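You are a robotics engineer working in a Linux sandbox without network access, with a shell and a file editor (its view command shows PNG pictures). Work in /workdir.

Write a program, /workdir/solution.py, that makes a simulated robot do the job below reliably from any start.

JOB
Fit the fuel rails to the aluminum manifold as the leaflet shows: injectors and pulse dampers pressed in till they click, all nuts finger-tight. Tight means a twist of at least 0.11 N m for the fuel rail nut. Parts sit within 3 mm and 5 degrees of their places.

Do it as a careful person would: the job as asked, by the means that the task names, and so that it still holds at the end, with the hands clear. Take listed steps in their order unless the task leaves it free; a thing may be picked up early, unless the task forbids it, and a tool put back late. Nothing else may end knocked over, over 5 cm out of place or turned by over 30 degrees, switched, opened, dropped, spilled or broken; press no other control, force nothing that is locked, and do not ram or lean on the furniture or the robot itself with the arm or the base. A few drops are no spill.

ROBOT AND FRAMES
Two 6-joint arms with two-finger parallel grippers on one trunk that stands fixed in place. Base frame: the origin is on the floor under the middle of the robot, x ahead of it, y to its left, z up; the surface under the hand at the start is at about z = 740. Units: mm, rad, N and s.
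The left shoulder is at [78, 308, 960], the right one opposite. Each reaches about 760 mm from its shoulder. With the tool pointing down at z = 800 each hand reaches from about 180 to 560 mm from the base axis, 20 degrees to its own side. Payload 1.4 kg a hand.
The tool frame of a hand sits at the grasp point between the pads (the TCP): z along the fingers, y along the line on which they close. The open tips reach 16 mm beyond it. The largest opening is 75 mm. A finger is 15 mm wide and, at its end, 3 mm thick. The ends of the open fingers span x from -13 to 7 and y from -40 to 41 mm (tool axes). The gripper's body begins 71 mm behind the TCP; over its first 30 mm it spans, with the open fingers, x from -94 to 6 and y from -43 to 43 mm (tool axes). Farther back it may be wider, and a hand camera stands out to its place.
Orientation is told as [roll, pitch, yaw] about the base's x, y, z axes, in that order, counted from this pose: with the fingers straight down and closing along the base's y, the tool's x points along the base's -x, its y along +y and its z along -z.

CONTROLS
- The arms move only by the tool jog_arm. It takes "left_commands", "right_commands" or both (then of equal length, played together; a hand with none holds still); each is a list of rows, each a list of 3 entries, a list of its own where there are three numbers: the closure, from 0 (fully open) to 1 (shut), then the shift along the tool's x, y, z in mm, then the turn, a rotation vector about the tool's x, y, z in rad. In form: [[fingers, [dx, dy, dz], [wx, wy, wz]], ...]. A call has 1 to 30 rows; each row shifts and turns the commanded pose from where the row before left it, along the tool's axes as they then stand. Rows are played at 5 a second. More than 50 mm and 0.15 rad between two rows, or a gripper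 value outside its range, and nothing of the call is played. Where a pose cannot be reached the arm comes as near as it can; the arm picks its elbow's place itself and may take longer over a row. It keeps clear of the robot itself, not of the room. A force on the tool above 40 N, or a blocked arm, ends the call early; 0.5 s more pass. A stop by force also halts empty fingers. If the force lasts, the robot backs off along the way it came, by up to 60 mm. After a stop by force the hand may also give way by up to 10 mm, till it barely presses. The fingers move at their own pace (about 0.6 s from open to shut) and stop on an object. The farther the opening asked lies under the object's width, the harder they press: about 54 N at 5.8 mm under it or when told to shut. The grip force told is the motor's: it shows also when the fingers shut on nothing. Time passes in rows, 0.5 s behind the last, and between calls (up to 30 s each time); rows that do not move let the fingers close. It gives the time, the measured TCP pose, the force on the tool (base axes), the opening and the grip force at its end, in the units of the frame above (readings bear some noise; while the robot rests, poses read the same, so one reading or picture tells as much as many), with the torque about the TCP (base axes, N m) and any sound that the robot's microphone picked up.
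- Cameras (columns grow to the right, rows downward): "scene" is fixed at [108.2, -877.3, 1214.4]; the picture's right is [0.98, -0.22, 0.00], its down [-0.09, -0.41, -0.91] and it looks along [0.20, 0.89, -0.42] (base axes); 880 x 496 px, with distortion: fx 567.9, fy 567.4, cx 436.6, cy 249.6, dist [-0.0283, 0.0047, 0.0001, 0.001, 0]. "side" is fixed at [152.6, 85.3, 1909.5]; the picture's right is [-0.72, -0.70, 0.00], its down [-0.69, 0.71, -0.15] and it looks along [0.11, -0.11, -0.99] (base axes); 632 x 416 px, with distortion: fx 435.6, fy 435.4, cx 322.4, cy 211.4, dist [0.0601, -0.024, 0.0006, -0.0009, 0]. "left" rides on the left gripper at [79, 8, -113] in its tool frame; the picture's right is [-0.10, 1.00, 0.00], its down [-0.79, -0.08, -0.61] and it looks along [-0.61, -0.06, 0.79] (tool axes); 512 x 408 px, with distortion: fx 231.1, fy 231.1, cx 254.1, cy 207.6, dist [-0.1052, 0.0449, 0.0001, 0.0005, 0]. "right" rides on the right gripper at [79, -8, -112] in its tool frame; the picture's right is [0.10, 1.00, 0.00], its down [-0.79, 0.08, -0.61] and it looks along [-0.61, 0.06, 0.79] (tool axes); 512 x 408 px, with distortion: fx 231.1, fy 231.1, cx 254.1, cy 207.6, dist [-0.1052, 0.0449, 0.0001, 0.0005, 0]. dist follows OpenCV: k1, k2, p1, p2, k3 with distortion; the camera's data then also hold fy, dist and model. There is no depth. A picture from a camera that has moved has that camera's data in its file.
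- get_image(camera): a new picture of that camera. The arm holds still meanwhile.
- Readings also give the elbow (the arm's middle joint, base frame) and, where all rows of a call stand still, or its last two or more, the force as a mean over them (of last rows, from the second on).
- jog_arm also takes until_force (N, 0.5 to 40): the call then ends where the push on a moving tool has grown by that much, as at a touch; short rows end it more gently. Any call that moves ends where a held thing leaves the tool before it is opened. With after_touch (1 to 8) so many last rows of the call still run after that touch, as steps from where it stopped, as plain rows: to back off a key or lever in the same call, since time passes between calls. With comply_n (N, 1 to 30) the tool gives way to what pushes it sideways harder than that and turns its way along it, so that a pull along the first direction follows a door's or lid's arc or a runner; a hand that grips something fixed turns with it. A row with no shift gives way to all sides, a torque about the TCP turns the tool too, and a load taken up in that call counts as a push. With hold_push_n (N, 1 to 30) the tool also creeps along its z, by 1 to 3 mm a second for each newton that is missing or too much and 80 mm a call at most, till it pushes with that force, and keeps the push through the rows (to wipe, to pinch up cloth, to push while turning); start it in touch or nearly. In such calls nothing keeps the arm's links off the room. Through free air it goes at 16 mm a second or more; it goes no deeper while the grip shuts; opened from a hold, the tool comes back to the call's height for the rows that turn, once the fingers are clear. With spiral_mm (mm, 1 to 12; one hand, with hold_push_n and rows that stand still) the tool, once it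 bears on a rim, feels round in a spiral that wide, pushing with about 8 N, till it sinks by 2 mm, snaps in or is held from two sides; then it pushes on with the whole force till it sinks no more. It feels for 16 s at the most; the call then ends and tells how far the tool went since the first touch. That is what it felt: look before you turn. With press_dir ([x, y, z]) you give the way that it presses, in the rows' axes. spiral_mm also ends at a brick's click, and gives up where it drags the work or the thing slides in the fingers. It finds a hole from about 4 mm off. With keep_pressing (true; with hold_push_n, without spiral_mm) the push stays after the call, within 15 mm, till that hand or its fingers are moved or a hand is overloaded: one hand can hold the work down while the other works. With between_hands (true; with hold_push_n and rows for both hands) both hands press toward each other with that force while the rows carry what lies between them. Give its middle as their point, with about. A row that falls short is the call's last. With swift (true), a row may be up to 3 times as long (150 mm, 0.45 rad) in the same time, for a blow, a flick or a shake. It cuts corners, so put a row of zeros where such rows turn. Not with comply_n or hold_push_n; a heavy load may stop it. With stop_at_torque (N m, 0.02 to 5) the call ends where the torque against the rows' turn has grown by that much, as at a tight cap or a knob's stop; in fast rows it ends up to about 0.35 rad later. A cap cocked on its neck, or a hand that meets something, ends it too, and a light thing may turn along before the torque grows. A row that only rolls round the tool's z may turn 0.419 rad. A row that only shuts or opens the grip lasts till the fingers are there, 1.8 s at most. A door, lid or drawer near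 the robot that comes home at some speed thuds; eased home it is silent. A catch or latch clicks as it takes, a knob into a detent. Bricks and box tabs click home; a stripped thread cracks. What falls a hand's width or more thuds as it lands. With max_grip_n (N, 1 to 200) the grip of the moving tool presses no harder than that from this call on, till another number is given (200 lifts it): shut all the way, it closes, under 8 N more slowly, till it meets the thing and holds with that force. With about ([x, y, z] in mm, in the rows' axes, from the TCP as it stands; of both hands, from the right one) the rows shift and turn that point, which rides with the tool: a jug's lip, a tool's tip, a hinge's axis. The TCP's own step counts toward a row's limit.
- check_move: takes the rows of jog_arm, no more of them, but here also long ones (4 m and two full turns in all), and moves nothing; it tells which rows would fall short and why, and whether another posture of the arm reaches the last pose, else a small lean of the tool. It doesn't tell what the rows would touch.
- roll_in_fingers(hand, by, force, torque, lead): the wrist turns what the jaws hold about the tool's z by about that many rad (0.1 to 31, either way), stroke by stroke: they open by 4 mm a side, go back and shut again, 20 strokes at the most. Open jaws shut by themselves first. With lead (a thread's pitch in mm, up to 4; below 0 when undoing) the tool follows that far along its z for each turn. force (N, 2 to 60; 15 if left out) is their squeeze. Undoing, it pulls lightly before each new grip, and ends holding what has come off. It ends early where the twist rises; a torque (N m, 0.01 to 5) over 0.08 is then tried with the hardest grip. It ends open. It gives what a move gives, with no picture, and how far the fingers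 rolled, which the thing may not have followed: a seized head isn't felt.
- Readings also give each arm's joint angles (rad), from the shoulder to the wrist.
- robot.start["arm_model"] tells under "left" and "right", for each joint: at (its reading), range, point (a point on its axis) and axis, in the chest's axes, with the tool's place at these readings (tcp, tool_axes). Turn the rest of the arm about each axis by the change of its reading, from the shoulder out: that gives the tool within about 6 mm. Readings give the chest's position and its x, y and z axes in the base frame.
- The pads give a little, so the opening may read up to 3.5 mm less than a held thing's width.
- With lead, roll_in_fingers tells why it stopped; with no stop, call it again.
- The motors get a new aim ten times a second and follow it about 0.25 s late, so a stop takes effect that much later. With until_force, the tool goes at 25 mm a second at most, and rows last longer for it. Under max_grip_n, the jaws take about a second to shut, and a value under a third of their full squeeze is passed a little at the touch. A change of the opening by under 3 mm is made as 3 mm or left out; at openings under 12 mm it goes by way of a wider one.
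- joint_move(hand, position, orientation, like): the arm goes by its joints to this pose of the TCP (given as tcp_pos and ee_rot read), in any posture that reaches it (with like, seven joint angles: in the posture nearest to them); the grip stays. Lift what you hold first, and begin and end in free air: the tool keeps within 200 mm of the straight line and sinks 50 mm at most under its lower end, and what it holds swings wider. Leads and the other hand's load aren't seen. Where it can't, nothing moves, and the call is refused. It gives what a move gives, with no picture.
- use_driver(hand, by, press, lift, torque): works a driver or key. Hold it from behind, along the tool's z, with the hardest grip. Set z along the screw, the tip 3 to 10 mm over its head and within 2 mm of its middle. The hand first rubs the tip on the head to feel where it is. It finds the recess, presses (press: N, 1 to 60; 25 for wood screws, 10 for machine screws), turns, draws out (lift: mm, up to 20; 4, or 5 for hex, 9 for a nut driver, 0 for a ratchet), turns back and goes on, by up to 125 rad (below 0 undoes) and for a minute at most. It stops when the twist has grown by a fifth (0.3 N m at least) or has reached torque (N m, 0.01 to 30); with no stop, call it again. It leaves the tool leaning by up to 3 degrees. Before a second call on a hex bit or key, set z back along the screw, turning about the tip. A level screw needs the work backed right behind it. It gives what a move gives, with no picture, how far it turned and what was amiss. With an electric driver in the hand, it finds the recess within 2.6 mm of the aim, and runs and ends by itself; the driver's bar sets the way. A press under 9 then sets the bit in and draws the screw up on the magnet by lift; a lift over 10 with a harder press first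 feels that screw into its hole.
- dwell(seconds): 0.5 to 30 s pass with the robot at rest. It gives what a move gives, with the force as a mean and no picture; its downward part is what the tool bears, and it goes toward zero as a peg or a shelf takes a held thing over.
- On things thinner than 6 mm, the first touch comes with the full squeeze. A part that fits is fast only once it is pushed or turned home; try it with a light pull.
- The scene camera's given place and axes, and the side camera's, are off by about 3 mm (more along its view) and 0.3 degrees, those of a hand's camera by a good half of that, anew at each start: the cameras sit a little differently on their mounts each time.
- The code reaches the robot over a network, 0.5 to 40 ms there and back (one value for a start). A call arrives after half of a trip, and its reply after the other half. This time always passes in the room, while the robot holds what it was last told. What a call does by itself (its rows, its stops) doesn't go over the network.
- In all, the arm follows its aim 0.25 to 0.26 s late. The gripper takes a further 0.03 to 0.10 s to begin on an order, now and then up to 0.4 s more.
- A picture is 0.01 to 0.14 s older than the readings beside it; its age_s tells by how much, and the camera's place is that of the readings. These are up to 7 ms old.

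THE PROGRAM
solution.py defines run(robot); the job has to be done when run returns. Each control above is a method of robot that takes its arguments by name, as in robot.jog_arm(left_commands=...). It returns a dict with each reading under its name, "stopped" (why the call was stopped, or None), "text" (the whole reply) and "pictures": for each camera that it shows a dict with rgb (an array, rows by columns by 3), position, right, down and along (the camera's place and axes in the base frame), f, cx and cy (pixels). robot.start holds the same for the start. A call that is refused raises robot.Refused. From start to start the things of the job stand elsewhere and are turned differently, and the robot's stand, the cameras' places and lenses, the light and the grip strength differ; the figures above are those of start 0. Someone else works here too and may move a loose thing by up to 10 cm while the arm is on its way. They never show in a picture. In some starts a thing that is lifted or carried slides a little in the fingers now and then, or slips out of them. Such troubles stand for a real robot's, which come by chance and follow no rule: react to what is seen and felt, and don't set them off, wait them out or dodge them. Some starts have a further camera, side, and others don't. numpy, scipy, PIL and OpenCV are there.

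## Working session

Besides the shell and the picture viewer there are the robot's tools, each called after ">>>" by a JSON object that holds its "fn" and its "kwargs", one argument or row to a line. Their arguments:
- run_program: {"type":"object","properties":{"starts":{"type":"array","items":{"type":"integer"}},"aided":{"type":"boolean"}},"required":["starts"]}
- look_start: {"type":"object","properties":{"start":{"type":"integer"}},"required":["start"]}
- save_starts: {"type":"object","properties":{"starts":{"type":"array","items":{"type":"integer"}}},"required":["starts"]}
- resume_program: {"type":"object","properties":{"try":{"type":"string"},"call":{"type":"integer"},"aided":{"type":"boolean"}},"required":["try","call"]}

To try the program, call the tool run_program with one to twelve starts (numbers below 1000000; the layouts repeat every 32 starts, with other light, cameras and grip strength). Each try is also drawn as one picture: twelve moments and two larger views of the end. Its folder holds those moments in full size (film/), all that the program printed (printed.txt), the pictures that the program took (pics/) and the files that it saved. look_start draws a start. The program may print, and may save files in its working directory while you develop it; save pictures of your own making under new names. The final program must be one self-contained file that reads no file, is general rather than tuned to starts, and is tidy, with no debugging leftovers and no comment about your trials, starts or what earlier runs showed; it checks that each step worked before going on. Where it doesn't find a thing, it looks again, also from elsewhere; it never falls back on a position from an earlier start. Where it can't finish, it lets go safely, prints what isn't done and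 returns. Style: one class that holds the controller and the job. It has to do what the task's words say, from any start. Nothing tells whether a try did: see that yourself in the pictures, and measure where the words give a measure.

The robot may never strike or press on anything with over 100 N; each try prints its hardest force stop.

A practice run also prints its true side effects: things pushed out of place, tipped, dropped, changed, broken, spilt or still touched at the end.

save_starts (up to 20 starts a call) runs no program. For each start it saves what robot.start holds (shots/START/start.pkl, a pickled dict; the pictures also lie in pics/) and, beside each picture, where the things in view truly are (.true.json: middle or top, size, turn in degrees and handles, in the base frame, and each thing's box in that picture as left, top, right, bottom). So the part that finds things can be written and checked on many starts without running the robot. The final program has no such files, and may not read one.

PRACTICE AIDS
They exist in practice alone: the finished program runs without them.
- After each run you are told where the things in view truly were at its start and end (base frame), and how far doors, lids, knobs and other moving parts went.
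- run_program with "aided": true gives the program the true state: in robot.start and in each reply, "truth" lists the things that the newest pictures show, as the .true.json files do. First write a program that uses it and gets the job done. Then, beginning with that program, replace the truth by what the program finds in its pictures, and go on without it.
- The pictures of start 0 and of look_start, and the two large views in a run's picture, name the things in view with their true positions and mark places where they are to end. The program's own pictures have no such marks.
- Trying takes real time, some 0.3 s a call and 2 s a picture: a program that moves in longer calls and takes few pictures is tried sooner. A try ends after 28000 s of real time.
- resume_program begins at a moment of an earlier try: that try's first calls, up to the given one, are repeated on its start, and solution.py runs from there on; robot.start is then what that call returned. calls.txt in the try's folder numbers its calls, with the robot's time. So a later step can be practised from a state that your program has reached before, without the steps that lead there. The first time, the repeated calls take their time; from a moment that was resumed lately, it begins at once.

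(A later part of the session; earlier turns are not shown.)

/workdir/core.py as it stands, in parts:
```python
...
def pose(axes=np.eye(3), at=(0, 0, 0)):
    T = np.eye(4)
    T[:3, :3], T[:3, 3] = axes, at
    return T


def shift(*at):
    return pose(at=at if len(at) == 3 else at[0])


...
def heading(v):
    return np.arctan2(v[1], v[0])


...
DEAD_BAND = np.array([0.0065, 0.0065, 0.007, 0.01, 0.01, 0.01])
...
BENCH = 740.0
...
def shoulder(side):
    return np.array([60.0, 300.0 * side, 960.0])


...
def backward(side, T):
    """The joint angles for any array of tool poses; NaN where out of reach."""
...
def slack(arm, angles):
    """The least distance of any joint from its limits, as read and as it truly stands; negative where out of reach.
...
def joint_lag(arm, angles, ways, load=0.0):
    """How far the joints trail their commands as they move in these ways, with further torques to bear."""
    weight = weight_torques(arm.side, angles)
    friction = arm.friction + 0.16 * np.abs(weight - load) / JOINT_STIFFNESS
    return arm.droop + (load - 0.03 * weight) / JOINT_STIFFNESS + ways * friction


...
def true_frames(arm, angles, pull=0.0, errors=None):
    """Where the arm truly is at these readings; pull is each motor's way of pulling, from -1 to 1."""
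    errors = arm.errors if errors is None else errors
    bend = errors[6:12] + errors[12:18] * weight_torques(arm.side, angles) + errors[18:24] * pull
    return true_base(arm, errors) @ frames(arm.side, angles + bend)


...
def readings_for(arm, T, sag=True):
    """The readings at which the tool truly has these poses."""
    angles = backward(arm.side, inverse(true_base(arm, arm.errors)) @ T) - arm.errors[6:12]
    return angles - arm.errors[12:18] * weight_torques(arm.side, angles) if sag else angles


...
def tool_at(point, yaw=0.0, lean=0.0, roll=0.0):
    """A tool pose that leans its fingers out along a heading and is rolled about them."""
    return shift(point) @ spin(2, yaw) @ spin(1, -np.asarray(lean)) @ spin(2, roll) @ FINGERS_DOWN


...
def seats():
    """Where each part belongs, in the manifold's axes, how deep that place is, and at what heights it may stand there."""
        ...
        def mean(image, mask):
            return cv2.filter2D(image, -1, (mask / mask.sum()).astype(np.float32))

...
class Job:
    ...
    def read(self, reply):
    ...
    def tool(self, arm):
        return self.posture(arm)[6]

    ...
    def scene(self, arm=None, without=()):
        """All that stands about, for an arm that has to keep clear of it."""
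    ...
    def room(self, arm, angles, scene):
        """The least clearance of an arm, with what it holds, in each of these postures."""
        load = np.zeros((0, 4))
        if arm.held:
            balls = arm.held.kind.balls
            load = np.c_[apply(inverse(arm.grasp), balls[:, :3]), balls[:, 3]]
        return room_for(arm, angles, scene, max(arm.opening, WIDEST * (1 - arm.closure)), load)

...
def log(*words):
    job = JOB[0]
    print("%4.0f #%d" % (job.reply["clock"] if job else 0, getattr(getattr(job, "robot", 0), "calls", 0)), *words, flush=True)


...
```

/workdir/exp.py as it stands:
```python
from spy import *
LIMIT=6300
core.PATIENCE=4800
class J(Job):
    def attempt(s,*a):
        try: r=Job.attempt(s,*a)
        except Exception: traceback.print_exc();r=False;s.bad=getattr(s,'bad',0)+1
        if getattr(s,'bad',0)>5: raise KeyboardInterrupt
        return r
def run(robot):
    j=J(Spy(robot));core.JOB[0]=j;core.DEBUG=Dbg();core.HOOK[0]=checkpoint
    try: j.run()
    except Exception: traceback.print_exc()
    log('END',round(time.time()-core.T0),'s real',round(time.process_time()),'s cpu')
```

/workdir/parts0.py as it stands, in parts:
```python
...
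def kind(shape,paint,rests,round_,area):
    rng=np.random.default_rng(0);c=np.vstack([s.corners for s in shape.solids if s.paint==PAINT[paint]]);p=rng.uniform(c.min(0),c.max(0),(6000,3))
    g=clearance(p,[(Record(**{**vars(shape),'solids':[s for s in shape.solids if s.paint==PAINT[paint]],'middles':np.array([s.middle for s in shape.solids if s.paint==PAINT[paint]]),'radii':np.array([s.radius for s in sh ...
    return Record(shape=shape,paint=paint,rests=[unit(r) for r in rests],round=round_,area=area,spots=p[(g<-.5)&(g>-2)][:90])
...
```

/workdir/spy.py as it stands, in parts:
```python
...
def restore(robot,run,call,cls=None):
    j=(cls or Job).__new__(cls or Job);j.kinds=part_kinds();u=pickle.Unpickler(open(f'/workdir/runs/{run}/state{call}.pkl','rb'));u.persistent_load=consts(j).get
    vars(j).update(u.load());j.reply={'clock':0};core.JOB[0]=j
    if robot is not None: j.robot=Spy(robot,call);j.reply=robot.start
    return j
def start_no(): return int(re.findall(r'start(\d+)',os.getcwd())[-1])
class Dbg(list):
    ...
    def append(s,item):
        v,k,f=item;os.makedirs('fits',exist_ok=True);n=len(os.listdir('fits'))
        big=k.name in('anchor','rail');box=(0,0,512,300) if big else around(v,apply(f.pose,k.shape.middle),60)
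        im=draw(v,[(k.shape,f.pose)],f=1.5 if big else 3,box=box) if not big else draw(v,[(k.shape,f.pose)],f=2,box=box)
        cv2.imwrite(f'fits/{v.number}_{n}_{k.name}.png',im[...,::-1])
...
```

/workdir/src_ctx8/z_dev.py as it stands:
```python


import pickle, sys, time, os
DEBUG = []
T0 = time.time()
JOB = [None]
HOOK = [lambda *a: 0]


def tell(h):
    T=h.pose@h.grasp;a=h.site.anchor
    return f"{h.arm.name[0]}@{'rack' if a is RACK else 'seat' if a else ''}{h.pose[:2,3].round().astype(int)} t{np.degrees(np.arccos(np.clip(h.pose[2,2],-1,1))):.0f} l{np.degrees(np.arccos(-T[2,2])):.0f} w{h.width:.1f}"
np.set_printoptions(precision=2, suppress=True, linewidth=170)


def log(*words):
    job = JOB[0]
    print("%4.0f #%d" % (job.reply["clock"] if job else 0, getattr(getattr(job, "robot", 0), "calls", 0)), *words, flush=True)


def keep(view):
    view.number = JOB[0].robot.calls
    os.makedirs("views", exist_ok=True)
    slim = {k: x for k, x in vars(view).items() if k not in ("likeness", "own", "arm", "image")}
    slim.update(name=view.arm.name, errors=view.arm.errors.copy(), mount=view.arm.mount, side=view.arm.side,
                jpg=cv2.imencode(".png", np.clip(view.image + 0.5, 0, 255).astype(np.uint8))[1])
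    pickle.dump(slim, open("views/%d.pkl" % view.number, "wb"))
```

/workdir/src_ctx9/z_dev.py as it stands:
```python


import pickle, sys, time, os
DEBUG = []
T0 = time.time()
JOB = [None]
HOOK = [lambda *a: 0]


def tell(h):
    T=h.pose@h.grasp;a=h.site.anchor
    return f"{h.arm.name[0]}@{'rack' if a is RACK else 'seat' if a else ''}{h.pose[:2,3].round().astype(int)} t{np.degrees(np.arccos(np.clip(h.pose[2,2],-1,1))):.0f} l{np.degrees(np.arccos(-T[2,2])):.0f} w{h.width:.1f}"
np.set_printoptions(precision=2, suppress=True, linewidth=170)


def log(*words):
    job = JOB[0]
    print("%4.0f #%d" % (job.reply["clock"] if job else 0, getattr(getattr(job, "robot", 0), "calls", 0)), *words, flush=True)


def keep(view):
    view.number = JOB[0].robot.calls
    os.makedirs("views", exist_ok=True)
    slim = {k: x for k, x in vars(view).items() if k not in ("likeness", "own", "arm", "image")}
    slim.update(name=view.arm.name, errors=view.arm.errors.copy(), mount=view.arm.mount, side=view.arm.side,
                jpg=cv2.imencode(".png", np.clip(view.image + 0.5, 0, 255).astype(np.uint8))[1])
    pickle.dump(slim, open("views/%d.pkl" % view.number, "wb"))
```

```bash
cd /workdir && for s in 32 33 34 35 36 37 38 39 40 41 42 43; do python3 - <<EOF
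import re,numpy as np
L=[(int(m[1]),np.array(m[2].split(),float)) for m in re.finditer(r'settle (\d) \[(.*?)\]',open('runs/038_start$s/out.txt').read())]
M=np.array([l[1] for l in L]);print($s,len(L),'tries',np.mean([l[0] for l in L]).round(2),'mean',M.mean(0).round(2),'rms',np.sqrt((M**2).mean(0)).round(2),'p90',np.percentile(np.linalg.norm(M,axis=1),90).round(1))
EOF
done; sed -n '/ #183 /,/ #232 /p' runs/038_start41/out.txt | sed 's/  */ /g' | cut -c1-150 | head -50; cat src/b_arm.py | sed -n 1,135p
```

```text
32 87 tries 2.14 mean [ 0.31 -0.02  0.35] rms [1.18 1.09 1.58] p90 3.8
33 125 tries 2.25 mean [-0.11  0.14  0.46] rms [1.66 1.39 1.82] p90 4.6
34 50 tries 1.9 mean [ 0.32 -0.18  0.08] rms [1.6  0.86 1.43] p90 3.2
35 101 tries 2.07 mean [0.22 0.   0.38] rms [1.25 1.04 1.56] p90 3.4
36 175 tries 2.39 mean [0.27 0.3  0.4 ] rms [1.54 1.34 1.99] p90 4.0
37 136 tries 2.18 mean [ 0.16 -0.05  0.38] rms [1.25 1.07 1.65] p90 3.6
38 111 tries 2.2 mean [0.34 0.01 0.51] rms [1.44 1.28 1.69] p90 4.3
39 55 tries 2.04 mean [-0.07 -0.39  0.23] rms [1.55 1.14 1.82] p90 3.9
40 68 tries 2.43 mean [-1.02  0.17 -0.78] rms [2.38 1.63 3.06] p90 6.4
41 97 tries 2.89 mean [-2.89  1.02 -4.65] rms [4.84 3.01 5.65] p90 10.6
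42 92 tries 2.09 mean [0.23 0.13 0.48] rms [1.12 1.12 1.68] p90 3.8
43 92 tries 2.17 mean [ 0.19 -0.08  0.44] rms [1.32 1.02 1.71] p90 4.0
 353 #183 grasp 7 0.35 143 [ 1.24 -0.05 1.05] [0.83 2.02 0.08]
 353 #183 PLAN 1.5 l@seat[620 52] t0 l43 w28.3
 361 #186 anchor 0.65 399 [-1.51 -2.26 0.34 0.02 -0.02 -0.35]
 361 #186 grasp 0 0.56 126 [-0.11 0.04 0.62] [ 0.07 -0.21 0.02]
 364 #189 settle 3 [-0.36 0.83 -6.74]
 368 #191 peck 1 -0.45 [-0.6 0. 0. ] [ 1.96 -2.2 2.51] [-6.7 3.8 1.2]
 372 #195 settle 3 [ 1.08 0.83 -5.08]
 376 #197 peck 2 -0.45 [-1.88 1.1 0. ] [1.86 0.41 5.22] [-2.7 1.7 1.3]
 380 #201 settle 3 [-0.12 1.24 -7.37]
 382 #202 peck 3 -0.45 [-2.9 0.97 0. ] [-2.48 1.15 1.08] [-5.9 3.8 1.3]
 387 #206 settle 3 [-1.45 2.98 -9.52]
 390 #208 peck 4 -0.45 [-2.28 0.68 0. ] [-0.81 0.14 2.45] [-6.5 2.6 -0.1]
 395 #212 settle 3 [-0.77 1.95 -9.63]
 397 #213 peck 5 -0.45 [-1.44 0.45 0. ] [-1.64 0.81 1.28] [-7.3 4.2 0.7]
 398 #214 MISHAP deliver the part doesn't go into its place
 399 #215 PLAN 4.5 l@seat[620 52] t0 l43 w28.3
 400 #217 anchor 0.66 398 [-0.6 -0.23 0.48 -0.06 -0. -0.09]
 400 #217 grasp 0 0.56 126 [-0.13 0.03 0.18] [-0.35 -0.09 -0.46]
 404 #220 settle 3 [ 1.79 3.13 -7.56]
 407 #222 peck 1 -0.45 [-0.6 -0. 0. ] [ 2.02 -1.49 2.14] [-5.7 3.5 0.3]
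 412 #226 settle 3 [ 1.12 2.21 -9.18]
 415 #228 peck 2 -0.45 [-2.11 0.74 0. ] [ 1.37 -1.14 4.24] [-6.8 3.4 0.4]
 419 #232 settle 3 [ 0.22 1.99 -7.88]


# ---------------------------------------------------------------------------
# The arms: their geometry, the errors of their readings, and the room they take
# ---------------------------------------------------------------------------

SIDES = {"left": 1, "right": -1}
JOINTS = [(2, (0, 0, 0)), (1, (20, 0, 0)), (1, (0, 0, 264)), (1, (245, 0, 60)), (0, (0, 0, -74)), (2, (0, 0, 0))]
FINGERS_DOWN = pose(np.diag([-1.0, 1.0, -1.0]))
FLANGE = shift(-44, 0, -166.3) @ FINGERS_DOWN
LOWEST = np.array([-2.4, -1.2, -1.1, -3.0, -1.5, -2.03])
HIGHEST = np.array([2.4, 2.0, 1.4, -0.06, 1.5, 2.03])
STRAIGHT = 1.33  # how far back the elbow turns till the arm is straight
MASSES = [(1, 1.2, (0, 0, 132)), (2, 1.0, (122, 0, 30)), (3, 0.45, (0, 0, -44)), (6, 0.9, (-40, 0, -105))]
JOINT_STIFFNESS = np.array([80.0, 80.0, 80.0, 20.0, 10.0, 5.0])
JOINT_DELAY = np.array([0.06, 0.06, 0.06, 0.15, 0.18, 0.2])
DEAD_BAND = np.array([0.0065, 0.0065, 0.007, 0.01, 0.01, 0.01])
WIDEST = 75.0
TRUNK_GUARD = 1.0
BENCH = 740.0

# How far each unknown of an arm may be off: base, joint zeros, sag per N m, play, and the camera's mount.
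ARM_SPREAD = np.r_[20, 20, 10, 0.02, 0.02, 0.002, np.full(6, 0.06), 1e-5, 0.001, 0.001, 0.01, 0.01, 1e-5,
                   np.full(6, 0.002), np.full(3, 1.2), np.full(3, 0.003)]
USUAL_ERRORS = np.r_[np.zeros(13), 0.0009, 0.0009, 0.009, 0.009, np.zeros(13)]


def spin(axis, angles):
    """Rotations about one coordinate axis, for any array of angles."""
    T = np.tile(np.eye(4), np.shape(angles) + (1, 1))
    i, j = (axis + 1) % 3, (axis + 2) % 3
    T[..., i, i] = T[..., j, j] = np.cos(angles)
    T[..., j, i] = np.sin(angles)
    T[..., i, j] = -T[..., j, i]
    return T


def shoulder(side):
    return np.array([60.0, 300.0 * side, 960.0])


def frames(side, angles):
    """The frames of the six joints and of the tool, for any array of joint angles."""
    T, chain = shift(shoulder(side)), []
    for k, (axis, offset) in enumerate(JOINTS):
        T = T @ shift(offset) @ spin(axis, angles[..., k])
        chain.append(T)
    return np.stack(chain + [T @ FLANGE], -3)


def forward(side, angles):
    return frames(side, angles)[..., 6, :, :]


def backward(side, T):
    """The joint angles for any array of tool poses; NaN where out of reach."""
    wrist = T @ inverse(FLANGE)
    x, y, z = np.moveaxis(wrist[..., :3, 3] - shoulder(side), -1, 0)
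    pan = np.arctan2(y, x)
    M = spin(2, -pan) @ wrist
    pitch = np.arctan2(M[..., 0, 2], M[..., 2, 2])
    out, up = np.hypot(x, y) - 20 + 74 * np.sin(pitch), z + 74 * np.cos(pitch)
    span = np.hypot(out, up)
    cosine = (264 ** 2 + span ** 2 - 245 ** 2 - 60 ** 2) / (2 * 264 * span)
    lift = np.arctan2(out, up) - np.arccos(np.where(np.abs(cosine) < 1, cosine, np.nan))
    slope = np.arctan2(60, 245) - np.arctan2(up - 264 * np.cos(lift), out - 264 * np.sin(lift))
    return np.stack([pan, lift, slope - lift, pitch - slope, -np.arcsin(np.clip(M[..., 1, 2], -1, 1)),
                     np.arctan2(M[..., 1, 0], M[..., 1, 1])], -1)


def slack(arm, angles):
    """The least distance of any joint from its limits, as read and as it truly stands; negative where out of reach.

    An offset that folds the wrist in leaves the elbow straighter and the wrist nearer its stop than they read.
    """
    fold = max(arm.errors[9], 0.0)
    true = angles + arm.errors[6:12]
    true[..., 2] -= 0.8 * fold
    true[..., 3] += 0.42 * fold / np.maximum(np.sin(angles[..., 2] + STRAIGHT), 0.1)
    room = np.minimum(np.minimum(angles, true) - LOWEST, HIGHEST - np.maximum(angles, true))
    return np.nan_to_num(room.min(-1), nan=-1.0)


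def joint_axes(chain):
    return np.stack([chain[..., k, :3, axis] for k, (axis, _) in enumerate(JOINTS)], -2)


def torques(chain, point, force):
    """The joints' torques, in N m, from a force at a point."""
    return (joint_axes(chain) * np.cross(point[..., None, :] - chain[..., :6, :3, 3], force)).sum(-1) / 1000


def weight_torques(side, angles):
    chain = frames(side, angles)
    return sum(torques(chain, (chain[..., link, :3, :] @ np.r_[place, 1]), -9.81 * mass * Z) * (np.arange(6) <= link)
               for link, mass, place in MASSES)


def joint_lag(arm, angles, ways, load=0.0):
    """How far the joints trail their commands as they move in these ways, with further torques to bear."""
    weight = weight_torques(arm.side, angles)
    friction = arm.friction + 0.16 * np.abs(weight - load) / JOINT_STIFFNESS
    return arm.droop + (load - 0.03 * weight) / JOINT_STIFFNESS + ways * friction


def true_base(arm, errors):
    return shift(errors[:3]) @ turn(errors[3:6], shoulder(arm.side))


def true_frames(arm, angles, pull=0.0, errors=None):
    """Where the arm truly is at these readings; pull is each motor's way of pulling, from -1 to 1."""
    errors = arm.errors if errors is None else errors
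    bend = errors[6:12] + errors[12:18] * weight_torques(arm.side, angles) + errors[18:24] * pull
    return true_base(arm, errors) @ frames(arm.side, angles + bend)


def true_mount(arm, errors=None):
    return nudged(arm.mount, (arm.errors if errors is None else errors)[24:])


def readings_for(arm, T, sag=True):
    """The readings at which the tool truly has these poses."""
    angles = backward(arm.side, inverse(true_base(arm, arm.errors)) @ T) - arm.errors[6:12]
    return angles - arm.errors[12:18] * weight_torques(arm.side, angles) if sag else angles


def usual_mount(side):
    right, along = unit([-0.0975 * side, 0.9952, 0]), unit([-0.6091, -0.0597 * side, 0.7909])
    down = unit(np.cross(along, right))
    return pose(np.array([right, down, np.cross(right, down)]).T, (78.96, 7.67 * side, -112.27))


def tool_at(point, yaw=0.0, lean=0.0, roll=0.0):
    """A tool pose that leans its fingers out along a heading and is rolled about them."""
    return shift(point) @ spin(2, yaw) @ spin(1, -np.asarray(lean)) @ spin(2, roll) @ FINGERS_DOWN
```

```bash
cd /workdir && cat spy.py; ls runs/038_start41 runs/038_start41/pics | head -30; head -c 1500 runs/038_start41/calls.txt
```

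```text
from dev import *
import core,os,traceback,re
cv2.setNumThreads(1)
STD=re.compile(r'^(clock|left_|right_|chest|left joints allow|right joints allow)|joints allow a turn')
END=[time.time()+900]
class Spy:
    def __init__(s,robot,calls=0): s.robot=robot;s.start=robot.start;s.Refused=robot.Refused;s.calls=calls;s.truth=robot.start.get('truth')
    def __getattr__(s,name):
        def f(**k):
            s.calls+=1
            if time.time()>END[0]: raise KeyboardInterrupt
            try: r=getattr(s.robot,name)(**k)
            except s.Refused as e: core.log('REFUSED',name,e);raise
            if r.get('truth'): s.truth=r['truth']
            t=' / '.join(l for l in r['text'].split('\n') if l.strip() and not STD.search(l))
            t=re.sub(r"( / )?stops so far: \d+( / )?","",t)
            if name!="get_image" and t: core.log(name,r['stopped'],'>>',t[:420])
            return r
        return f
class P(pickle.Pickler):
    def persistent_id(s,o): return s.ids.get(id(o))
def consts(j): return {**{'kind'+n:k for n,k in j.kinds.items()},'RACK':RACK,'TRAY':TRAY}
def checkpoint(j,tag=''):
    with open(f'state{j.robot.calls}.pkl','wb') as f:
        p=P(f);p.ids={id(o):n for n,o in consts(j).items()};p.dump({k:v for k,v in vars(j).items() if k not in('robot','kinds','reply')})
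    core.log('CHECKPOINT',j.robot.calls,tag)
def restore(robot,run,call,cls=None):
    j=(cls or Job).__new__(cls or Job);j.kinds=part_kinds();u=pickle.Unpickler(open(f'/workdir/runs/{run}/state{call}.pkl','rb'));u.persistent_load=consts(j).get
    vars(j).update(u.load());j.reply={'clock':0};core.JOB[0]=j
    if robot is not None: j.robot=Spy(robot,call);j.reply=robot.start
    return j
def start_no(): return int(re.findall(r'start(\d+)',os.getcwd())[-1])
class Dbg(list):
    "saves each fit as a small picture instead of keeping it"
    def append(s,item):
        v,k,f=item;os.makedirs('fits',exist_ok=True);n=len(os.listdir('fits'))
        big=k.name in('anchor','rail');box=(0,0,512,300) if big else around(v,apply(f.pose,k.shape.middle),60)
        im=draw(v,[(k.shape,f.pose)],f=1.5 if big else 3,box=box) if not big else draw(v,[(k.shape,f.pose)],f=2,box=box)
        cv2.imwrite(f'fits/{v.number}_{n}_{k.name}.png',im[...,::-1])
def truth(j,name,cam='scene'):
    j.robot.get_image(camera=cam)
    return [t for t in j.robot.truth if name in t['name']]
runs/038_start41:
calls.txt
film
film.png
fits
out.txt
pics
printed.txt
solution.py
state80.pkl
views

runs/038_start41/pics:
000_left.json
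000_left.png
000_right.json
000_right.png
000_scene.json
000_scene.png
000_side.json
000_side.png
004_left.json
004_left.png
007_left.json
007_left.png
009_left.json
009_left.png
012_left.json
012_left.png
014_left.json
1 4.7 s jog_arm
2 8.1 s jog_arm
3 8.1 s get_image
4 13.1 s jog_arm
5 13.1 s get_image
6 17.4 s jog_arm
7 17.4 s get_image
8 20.6 s jog_arm
9 20.6 s get_image
10 24.6 s jog_arm
11 24.6 s get_image
12 31.3 s jog_arm
13 31.3 s get_image
14 34.5 s jog_arm
15 34.5 s get_image
16 39.0 s jog_arm
17 39.0 s get_image
18 41.5 s jog_arm
19 41.5 s get_image
20 44.6 s jog_arm
21 44.6 s get_image
22 50.2 s jog_arm
23 53.9 s jog_arm
24 53.9 s get_image
25 58.2 s jog_arm
26 58.3 s get_image
27 62.4 s jog_arm
28 62.4 s get_image
29 68.4 s jog_arm
30 68.4 s get_image
31 72.8 s jog_arm
32 72.8 s get_image
33 76.7 s jog_arm
34 76.7 s get_image
35 79.4 s jog_arm
36 79.4 s get_image
37 86.1 s jog_arm
38 88.4 s jog_arm
39 88.4 s get_image
40 91.8 s jog_arm
41 91.8 s get_image
42 94.5 s jog_arm
43 94.5 s get_image
44 100.0 s jog_arm
45 103.7 s jog_arm
46 103.7 s get_image
47 106.2 s jog_arm
48 106.2 s get_image
49 109.4 s jog_arm
50 109.4 s get_image
51 113.3 s jog_arm
52 113.3 s get_image
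53 117.3 s jog_arm
54 117.3 s get_image
55 121.1 s jog_arm
56 121.1 s get_image
57 124.1 s jog_arm
58 124.1 s get_image
59 126.5 s jog_arm
60 126.5 s get_image
61 129.5 s jog_arm
62 129.5 s get_image
63 133.3 s jog_arm
64 133.4 s get_image
65 137.1 s jog_arm
66 140.3 s jog_arm
67 140.3 s get_image
68 142.4 s jog_arm
69 142.4 s get_image
70 145.4 s jog_arm
71 145.4 s get_image
72 148.0 s jog_arm
73 148.0 s get_image
74 153.0 s jog_arm
75 153.0 s get_image
76 156.8 s jog_arm
77 156.8 s get_image
78 160.7 s jog_arm
```

```bash
cd /workdir && cat src/z_dev.py; cat > t35.py <<'EOF'
from spy import *
import glob
np.set_printoptions(precision=3,linewidth=200)
for s in range(32,44):
    f=sorted(int(re.findall(r'state(\d+)',p)[0]) for p in glob.glob(f'runs/038_start{s}/state*.pkl'))
    j=restore(None,f'038_start{s}',f[-1])
    for a in j.arms: print(s,a.name[0],'zero',a.errors[6:12],'droop',a.droop*1000,'fric',a.friction*1000)
EOF
python3 t35.py; cat runs/038_start41/pics/014_left.json | head -c 600
```

```text
import pickle, sys, time, os
DEBUG = []
T0 = time.time()
JOB = [None]
HOOK = [lambda *a: 0] * 2


def tell(h):
    T=h.pose@h.grasp;a=h.site.anchor
    return f"{h.arm.name[0]}@{'rack' if a is RACK else 'seat' if a else ''}{h.pose[:2,3].round().astype(int)} t{np.degrees(np.arccos(np.clip(h.pose[2,2],-1,1))):.0f} l{np.degrees(np.arccos(-T[2,2])):.0f} w{h.width:.1f}"
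np.set_printoptions(precision=2, suppress=True, linewidth=170)


def log(*words):
    job = JOB[0]
    print("%4.0f #%d" % (job.reply["clock"] if job else 0, getattr(getattr(job, "robot", 0), "calls", 0)), *words, flush=True)


def keep(view):
    view.number = JOB[0].robot.calls
    os.makedirs("views", exist_ok=True)
    slim = {k: x for k, x in vars(view).items() if k not in ("likeness", "own", "arm", "image")}
    slim.update(name=view.arm.name, errors=view.arm.errors.copy(), mount=view.arm.mount, side=view.arm.side,
                jpg=cv2.imencode(".png", np.clip(view.image + 0.5, 0, 255).astype(np.uint8))[1])
    pickle.dump(slim, open("views/%d.pkl" % view.number, "wb"))
32 l zero [-0.015 -0.004  0.002  0.093  0.025 -0.039] droop [-0.052 -4.281  1.083 -2.934  0.28  -5.64 ] fric [6.028 5.486 6.773 6.932 6.644 7.355]
32 r zero [ 0.001  0.013  0.004 -0.033 -0.012 -0.029] droop [ 0.312 -1.171 -0.611  0.164  1.107  0.844] fric [ 6.914  6.428  3.826  9.802  8.134 10.831]
33 l zero [ 0.003 -0.006 -0.004  0.02   0.026  0.07 ] droop [ -0.37   -7.786 -14.001   5.289   4.489   8.286] fric [ 5.339  4.308  5.926 10.214  6.698  6.926]
33 r zero [ 0.006 -0.003 -0.003  0.05   0.01   0.042] droop [ -0.796 -16.827   4.994  -3.556   2.093   0.353] fric [6.834 4.921 5.829 7.106 6.18  3.002]
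34 l zero [-0.004  0.007  0.008  0.061  0.003 -0.006] droop [-0.052  1.942 -2.764  0.055 -1.004 -0.87 ] fric [ 4.777  8.607  8.386  7.855 10.926  9.714]
34 r zero [-0.003  0.007 -0.001  0.016  0.016 -0.017] droop [ 0.197  0.843 -3.336  2.022 -0.309 -0.325] fric [ 7.152  6.91   6.231 11.196  9.209  7.708]
35 l zero [-0.005 -0.006 -0.005 -0.037  0.011  0.025] droop [ 1.05  -0.729  1.295 -5.491 -2.229  1.997] fric [7.172 7.28  7.312 8.927 5.896 9.098]
35 r zero [-0.004  0.008 -0.001 -0.016  0.006  0.013] droop [-0.164  0.244 -1.188 -1.059 -2.521 -3.249] fric [4.967 4.774 4.552 7.293 8.134 4.323]
36 l zero [ 0.006 -0.022  0.007  0.075 -0.012 -0.027] droop [  4.127   6.466 -13.029  11.443  -1.256   9.249] fric [1.95  4.496 7.167 7.399 3.56  7.722]
36 r zero [ 0.011  0.008  0.    -0.021 -0.033  0.026] droop [-0.949  2.172 -7.685  2.391 -0.62  -2.003] fric [4.691 7.361 2.749 7.778 4.779 6.176]
37 l zero [ 0.009  0.008  0.006  0.044 -0.023 -0.018] droop [ 2.647 -4.682  0.05  -2.136 -2.465 -0.711] fric [7.097 2.097 4.042 9.487 7.212 7.425]
37 r zero [ 0.001  0.009 -0.012 -0.022  0.005  0.026] droop [  4.227  -9.36   16.031 -14.788  -6.511   4.621] fric [ 8.847  4.904  4.276 12.475  3.     4.041]
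38 l zero [ 0.012  0.005  0.005 -0.037 -0.01   0.031] droop [ 3.101 -4.454  4.859 -6.193 -8.115 -5.728] fric [4.272 4.029 4.735 6.343 4.383 7.693]
38 r zero [ 0.003 -0.004 -0.002 -0.016  0.014 -0.033] droop [ -2.036 -10.766   6.214 -11.041  -2.974  -6.754] fric [ 4.84   1.95   8.112 12.317  7.098  6.66 ]
39 l zero [ 0.001  0.025  0.004 -0.028  0.009  0.034] droop [ 0.393 -3.301  0.339 -1.155 -2.277 -1.688] fric [4.842 3.799 3.748 9.468 8.664 7.804]
39 r zero [ 0.002  0.001  0.01  -0.056 -0.015  0.014] droop [-1.327 -1.1   -1.496 -1.35  -1.38  -1.604] fric [ 6.093  6.966  5.206  6.943 10.755  8.284]
40 l zero [-0.013  0.001  0.001  0.058  0.041  0.015] droop [ 0.45  -0.335  0.042  1.417  0.915  1.084] fric [ 6.09   6.359  3.846  8.058  8.786 10.215]
40 r zero [-0.024  0.012 -0.005  0.057  0.063 -0.028] droop [-0.628 -0.885  0.224  0.037  0.357  0.052] fric [ 6.502  7.151  4.553  8.254 10.334 10.756]
41 l zero [-0.001  0.016 -0.001  0.006 -0.003  0.018] droop [ 0.89  -1.441  0.883  0.33  -0.125 -0.612] fric [ 5.323  5.479  6.839  7.851 10.527 10.932]
41 r zero [ 0.002 -0.007 -0.009 -0.038  0.004  0.024] droop [-1.422  1.939 -3.584  2.723  2.064  0.075] fric [ 5.695  6.519  6.728  8.984  9.733 11.003]
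42 l zero [-0.016  0.004  0.008 -0.017  0.051 -0.001] droop [  0.322   4.938 -11.262   6.222   3.346   6.394] fric [3.188 8.577 4.149 7.703 6.106 4.724]
42 r zero [-0.011 -0.005  0.    -0.024  0.038  0.01 ] droop [-4.163 -8.243  5.918 -9.949  8.247  4.434] fric [ 4.244  9.035  5.285 12.774  3.     6.208]
43 l zero [ 0.001  0.003  0.005  0.018 -0.021 -0.087] droop [ 2.66   1.892 -2.969  1.883 -4.235 -1.627] fric [5.38  1.95  2.922 8.757 7.958 9.298]
43 r zero [-0.009  0.009 -0.003 -0.031  0.016 -0.001] droop [ 1.385 -2.601 -0.553 -5.151 -1.07   0.001] fric [ 5.896  3.515  6.715 10.066  9.056  5.997]
{"position": [364.8, 154.0, 971.2], "right": [-0.2547, 0.5996, -0.7587], "down": [0.4518, 0.7675, 0.4549], "along": [0.855, -0.2269, -0.4664], "f": 231.1, "cx": 254.1, "cy": 207.6, "fy": 231.1, "dist": [-0.1052, 0.0449, 0.0001, 0.0005, 0], "model": "radial", "age_s": 0.028}
```

```bash
cd /workdir && grep -E "settle|PLAN" runs/038_start41/out.txt | sed 's/  */ /g; s/PLAN.*\] \([lr]@[a-z]*\[[0-9 -]*\]\) t\([0-9]*\) l\([0-9]*\).*/PLAN \1/' | cut -c1-60 | head -42 | paste - - ; echo; grep -E "settle|PLAN" runs/038_start40/out.txt | sed 's/  */ /g' | cut -c1-60 | head -70 | paste - -
```

```text
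 164 #80 PLAN l@[621 524]	 184 #87 settle 3 [-2.13 -1.19 -0.84]
 188 #90 settle 2 [-2.15 2.51 -1.17]	 190 #93 PLAN 6.8 l@rack[480 376] t0 l41 w29.0 | l@rack[480 
 203 #99 settle 3 [-1.47 -1.23 0.39]	 208 #103 PLAN l@[479 374]
 221 #109 settle 2 [ 0.55 -1. -0.99]	 225 #112 settle 2 [ 1.57 -0.77 0.75]
 228 #115 PLAN 2.4 l@seat[620 -38] t0 l55 w29.2	 239 #120 settle 3 [-0.04 -0.1 3.7 ]
 269 #134 settle 3 [0.17 1.8 1.42]	 274 #137 settle 2 [-2.85 0.17 -2.3 ]
 284 #145 PLAN l@[501 452]	 302 #153 settle 3 [-0.82 2.19 1.22]
 306 #156 settle 2 [-4.97 0.92 -2.29]	 308 #159 PLAN 6.2 l@rack[480 376] t0 l51 w28.3 | l@rack[480
 326 #165 settle 3 [ 0.54 -0.35 2.69]	 332 #170 PLAN l@[479 372]
 346 #177 settle 3 [-3.45 0.12 -3.63]	 350 #180 settle 2 [-3.18 0.36 -3.53]
 353 #183 PLAN 1.5 l@seat[620 52] t0 l43 w28.3	 364 #189 settle 3 [-0.36 0.83 -6.74]
 372 #195 settle 3 [ 1.08 0.83 -5.08]	 380 #201 settle 3 [-0.12 1.24 -7.37]
 387 #206 settle 3 [-1.45 2.98 -9.52]	 395 #212 settle 3 [-0.77 1.95 -9.63]
 399 #215 PLAN 4.5 l@seat[620 52] t0 l43 w28.3	 404 #220 settle 3 [ 1.79 3.13 -7.56]
 412 #226 settle 3 [ 1.12 2.21 -9.18]	 419 #232 settle 3 [ 0.22 1.99 -7.88]
 428 #238 settle 3 [ -1.62 3.85 -11.44]	 436 #244 settle 3 [-0.51 2.85 -9.47]
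 444 #250 settle 3 [ 0.25 2.64 -8.1 ]	 453 #256 settle 3 [ 0.1 3.21 -9.47]
 459 #260 PLAN 7.5 l@seat[620 52] t0 l43 w28.3	 464 #265 settle 3 [-0.25 2.9 -8.71]
 472 #271 settle 3 [-0.68 2.18 -7.79]	 481 #277 settle 3 [-1.37 2.6 -8.27]
 489 #283 settle 3 [ 0.25 3.15 -8.07]	 498 #289 settle 3 [-0.6 3.22 -8.18]
 506 #295 settle 3 [-1.37 3.2 -8.88]	 514 #301 settle 3 [-0.01 1.88 -6.41]

 202 #95 PLAN injector [24.37] l@[695 98] t91 l52 w18.6 | l@	 227 #103 settle 3 [-2.91 2.52 -4.69]
 232 #106 settle 2 [ 0.48 0.33 -1.13]	 234 #109 PLAN 13.5 l@[440 456] t91 l52 w17.5 | l@[440 456] 
 245 #114 PLAN injector [16.64 11.71 11.69] l@[440 456] t91 	 262 #119 settle 3 [-0.42 -0.29 -1.23]
 266 #122 settle 2 [-2.53 1.82 -0.99]	 268 #125 PLAN 7.2 l@rack[475 164] t0 l65 w28.8 | r@rack[475
 280 #131 settle 3 [-0.66 -0.01 1.52]	 286 #135 PLAN injector [16.9 11.95 4.74] r@[476 164] t0 l45
 313 #142 settle 1 [ 0.06 0.4 -0.26]	 315 #144 PLAN injector [16.92 11.95 11.28] l@[476 165] t0 l
 334 #148 settle 1 [-0.27 -0.74 -0.51]	 338 #152 PLAN 6.2 l@rack[475 164] t0 l30 w16.0 | r@rack[475
 346 #157 settle 3 [1.56 0.62 1.52]	 352 #162 PLAN injector [16.89 11.95 3.7 ] r@[477 164] t0 l4
 373 #170 settle 3 [-1.78 -2.27 -3. ]	 377 #173 settle 2 [1.73 2.25 3.79]
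 380 #176 PLAN 1.6 r@seat[ 615 -188] t0 l39 w28.8	 390 #181 settle 3 [ 2.55 -0.81 3.4 ]
 413 #193 settle 2 [-1.15 0.34 0.14]	 416 #196 settle 2 [-0.59 -0.64 0.17]
 427 #204 PLAN injector [17.06 12.32] l@[367 234] t91 l26 w2	 443 #209 settle 2 [-0.22 0.27 1.21]
 447 #213 PLAN 7.8 l@rack[475 164] t0 l64 w29.0 | r@rack[475	 458 #218 settle 2 [-0.43 -0.24 0.12]
 464 #222 PLAN injector [18.23 5.34] r@[476 165] t0 l45 w28.	 489 #231 settle 3 [-8.64 -5.36 -7.35]
 492 #234 settle 2 [ 0.44 -1.84 -2.13]	 495 #237 PLAN 1.6 r@seat[615 -98] t0 l45 w28.2
 505 #242 settle 3 [ 2.58 -0.45 2.31]	 530 #254 settle 3 [-1.97 0.38 -0.81]
 534 #257 settle 2 [2.39 1.79 0.68]	 543 #264 PLAN injector [16.69] l@[491 63] t91 l6 w29.8 | l@
 561 #268 settle 1 [ 0.9 -0.29 -0.7 ]	 565 #271 settle 2 [-0.86 -0.25 -0.33]
 567 #274 PLAN 12.4 l@[445 324] t91 l5 w29.0 | l@[445 324] t	 580 #280 PLAN injector [10.7] l@[445 324] t91 l51 w29.8 | l
 592 #285 settle 1 [-0.37 -1.13 0.27]	 597 #288 settle 2 [-1.69 -1.51 -0.12]
 599 #291 PLAN 6.3 l@rack[475 164] t0 l38 w28.5 | l@rack[475	 612 #295 settle 1 [-0.03 -0.17 1.41]
 618 #299 PLAN injector [3.77] l@[475 164] t0 l50 w28.9 | l@	 636 #306 settle 3 [-3.55 1.36 -4.48]
 640 #309 settle 2 [ 1.43 -0.86 0.7 ]	 643 #312 PLAN 1.6 l@seat[616 -8] t0 l49 w28.8
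 652 #317 settle 3 [-2.89 3.46 -2.43]	 676 #329 settle 2 [ 1.44 -0.72 0.61]
 687 #337 PLAN injector [22.98 19.55] l@[510 341] t91 l4 w64	 715 #343 settle 3 [ 2.19 -0.39 1.08]
 717 #345 settle 1 [-0.74 0.68 0.87]	 720 #348 PLAN 12.4 l@[445 324] t91 l1 w62.8 | l@[445 324] t
 733 #354 PLAN injector [10.67] l@[445 324] t91 l51 w29.8 | 	 751 #361 settle 3 [-2.26 -1.05 -0.5 ]
 755 #364 settle 2 [-1.13 -0.58 -0.22]	 758 #367 PLAN 6.3 l@rack[475 164] t0 l39 w28.8 | r@rack[475
 773 #373 settle 3 [-2.35 0.47 1.23]	 779 #378 PLAN injector [3.73] r@[474 164] t0 l40 w28.9 | r@
 800 #386 settle 3 [-2.68 -2.73 -4.37]	 804 #389 settle 2 [-2.76 -0.48 -0.02]
 806 #392 PLAN 1.6 r@seat[ 483 -188] t0 l40 w29.8	 818 #397 PLAN injector [11.84] l@[525 78] t91 l35 w29.8 | l
 835 #404 settle 3 [-3.23 4.05 -3.89]	 838 #408 PLAN 7.6 l@rack[475 226] t0 l58 w29.0 | r@rack[475
 852 #414 settle 3 [-2.57 1.03 -0.17]	 858 #418 PLAN injector [4.88] r@[476 225] t0 l50 w16.4 | r@
 883 #427 settle 3 [-1.18 -0.15 -1.64]	 888 #431 PLAN 1.5 r@seat[ 483 -188] t0 l49 w15.8
 899 #437 settle 3 [2.92 0.04 3.34]	 916 #447 settle 2 [ 0.44 -0.44 -0.68]
```

```bash
cd /workdir && cp -r src src_ctx12 && cat > exp_lag.py <<'EOF'
from spy import *
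import glob
LIMIT=620
DATA=[]
def run(robot):
    s=start_no();f=min(int(re.findall(r'state(\d+)',p)[0]) for p in glob.glob(f'/workdir/runs/038_start{s}/state*.pkl'))
    j=restore(robot,f'038_start{s}',f);j.robot.calls=0;j.read(robot.start)
    for a in j.arms: a.command=a.tool;a.closure=0.5
    def learn(arm,before,goal,tag):
        trail=np.nan_to_num(backward(arm.side,arm.command)-arm.angles)
        DATA.append(dict(side=arm.side,tag=tag,angles=arm.angles,trail=trail,ways=arm.ways,before=before,goal=goal,droop=arm.droop,friction=arm.friction,clock=j.reply['clock'],force=arm.force))
        miss=np.clip(trail-joint_lag(arm,arm.angles,arm.ways),-.008,.008)*((goal-before)*arm.ways>.004)
        if tag!='dwell':
            arm.droop=arm.droop+.15*miss;arm.friction=np.clip(arm.friction+.07*arm.ways*miss,.3*DEAD_BAND,2*DEAD_BAND)
    j.learn_lag=lambda arm,before:learn(arm,before,arm.angles,'travel')
    R=np.random.default_rng(s)
    spots=[(j.manifold@x.place)[:3,3] for x in j.seats['injector']]*2+[p.pose[:3,3] for p in j.parts if p.kind.name=='injector']
    try:
      while j.reply['clock']<330:
        arm=j.arms[0];p=spots[R.integers(len(spots))].copy();p[2]=BENCH+R.uniform(100,150)
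        T=tool_at(p,heading(p-shoulder(1))+R.uniform(-.7,.7,300),R.uniform(.1,.9,300),R.uniform(-.3,.3,300))
        A=readings_for(arm,T);A=A[slack(arm,A)>.06]
        if not len(A): continue
        A=A[j.room(arm,A,j.scene())>22]
        if not len(A) or not j.attempt(j.go,arm,A[0]): continue
        T=true_frames(arm,A[0])[6]
        for k,back in enumerate([6*Z]*3+[-7*T[:3,2]]*2+[6*Z]):
            if not j.attempt(j.glide,arm,shift(back)@T,T): break
            learn(arm,readings_for(arm,shift(back)@T),readings_for(arm,T),'down' if back[2]==6 else 'along')
            log(k,p.round(),A[0][2].round(2),(T-j.tool(arm))[:3,3])
        j.read(j.robot.dwell(seconds=1));learn(arm,arm.angles,readings_for(arm,T),'dwell')
        pickle.dump(DATA,open('lag.pkl','wb'))
    except Exception: traceback.print_exc()
EOF
cp exp_lag.py exp.py; cat stub.py; cmp stub.py solution.py
```

```text
import sys,os,threading,time,re
os.environ['OMP_NUM_THREADS']='1';os.environ['OPENBLAS_NUM_THREADS']='1'
sys.path.insert(0,'/workdir')
def run(robot):
    sys.stdout=sys.stderr=open('out.txt','w')
    src=open('/workdir/exp.py').read();limit=int((re.findall(r'LIMIT=(\d+)',src) or [900])[0])
    t=threading.Timer(limit+120,lambda:os._exit(3));t.daemon=True;t.start()
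    g={};exec(src,g);sys.modules['spy'].END[0]=time.time()+limit
    try: g['run'](robot)
    except KeyboardInterrupt: print('WATCHDOG')
    finally: t.cancel();sys.stdout.flush()
```

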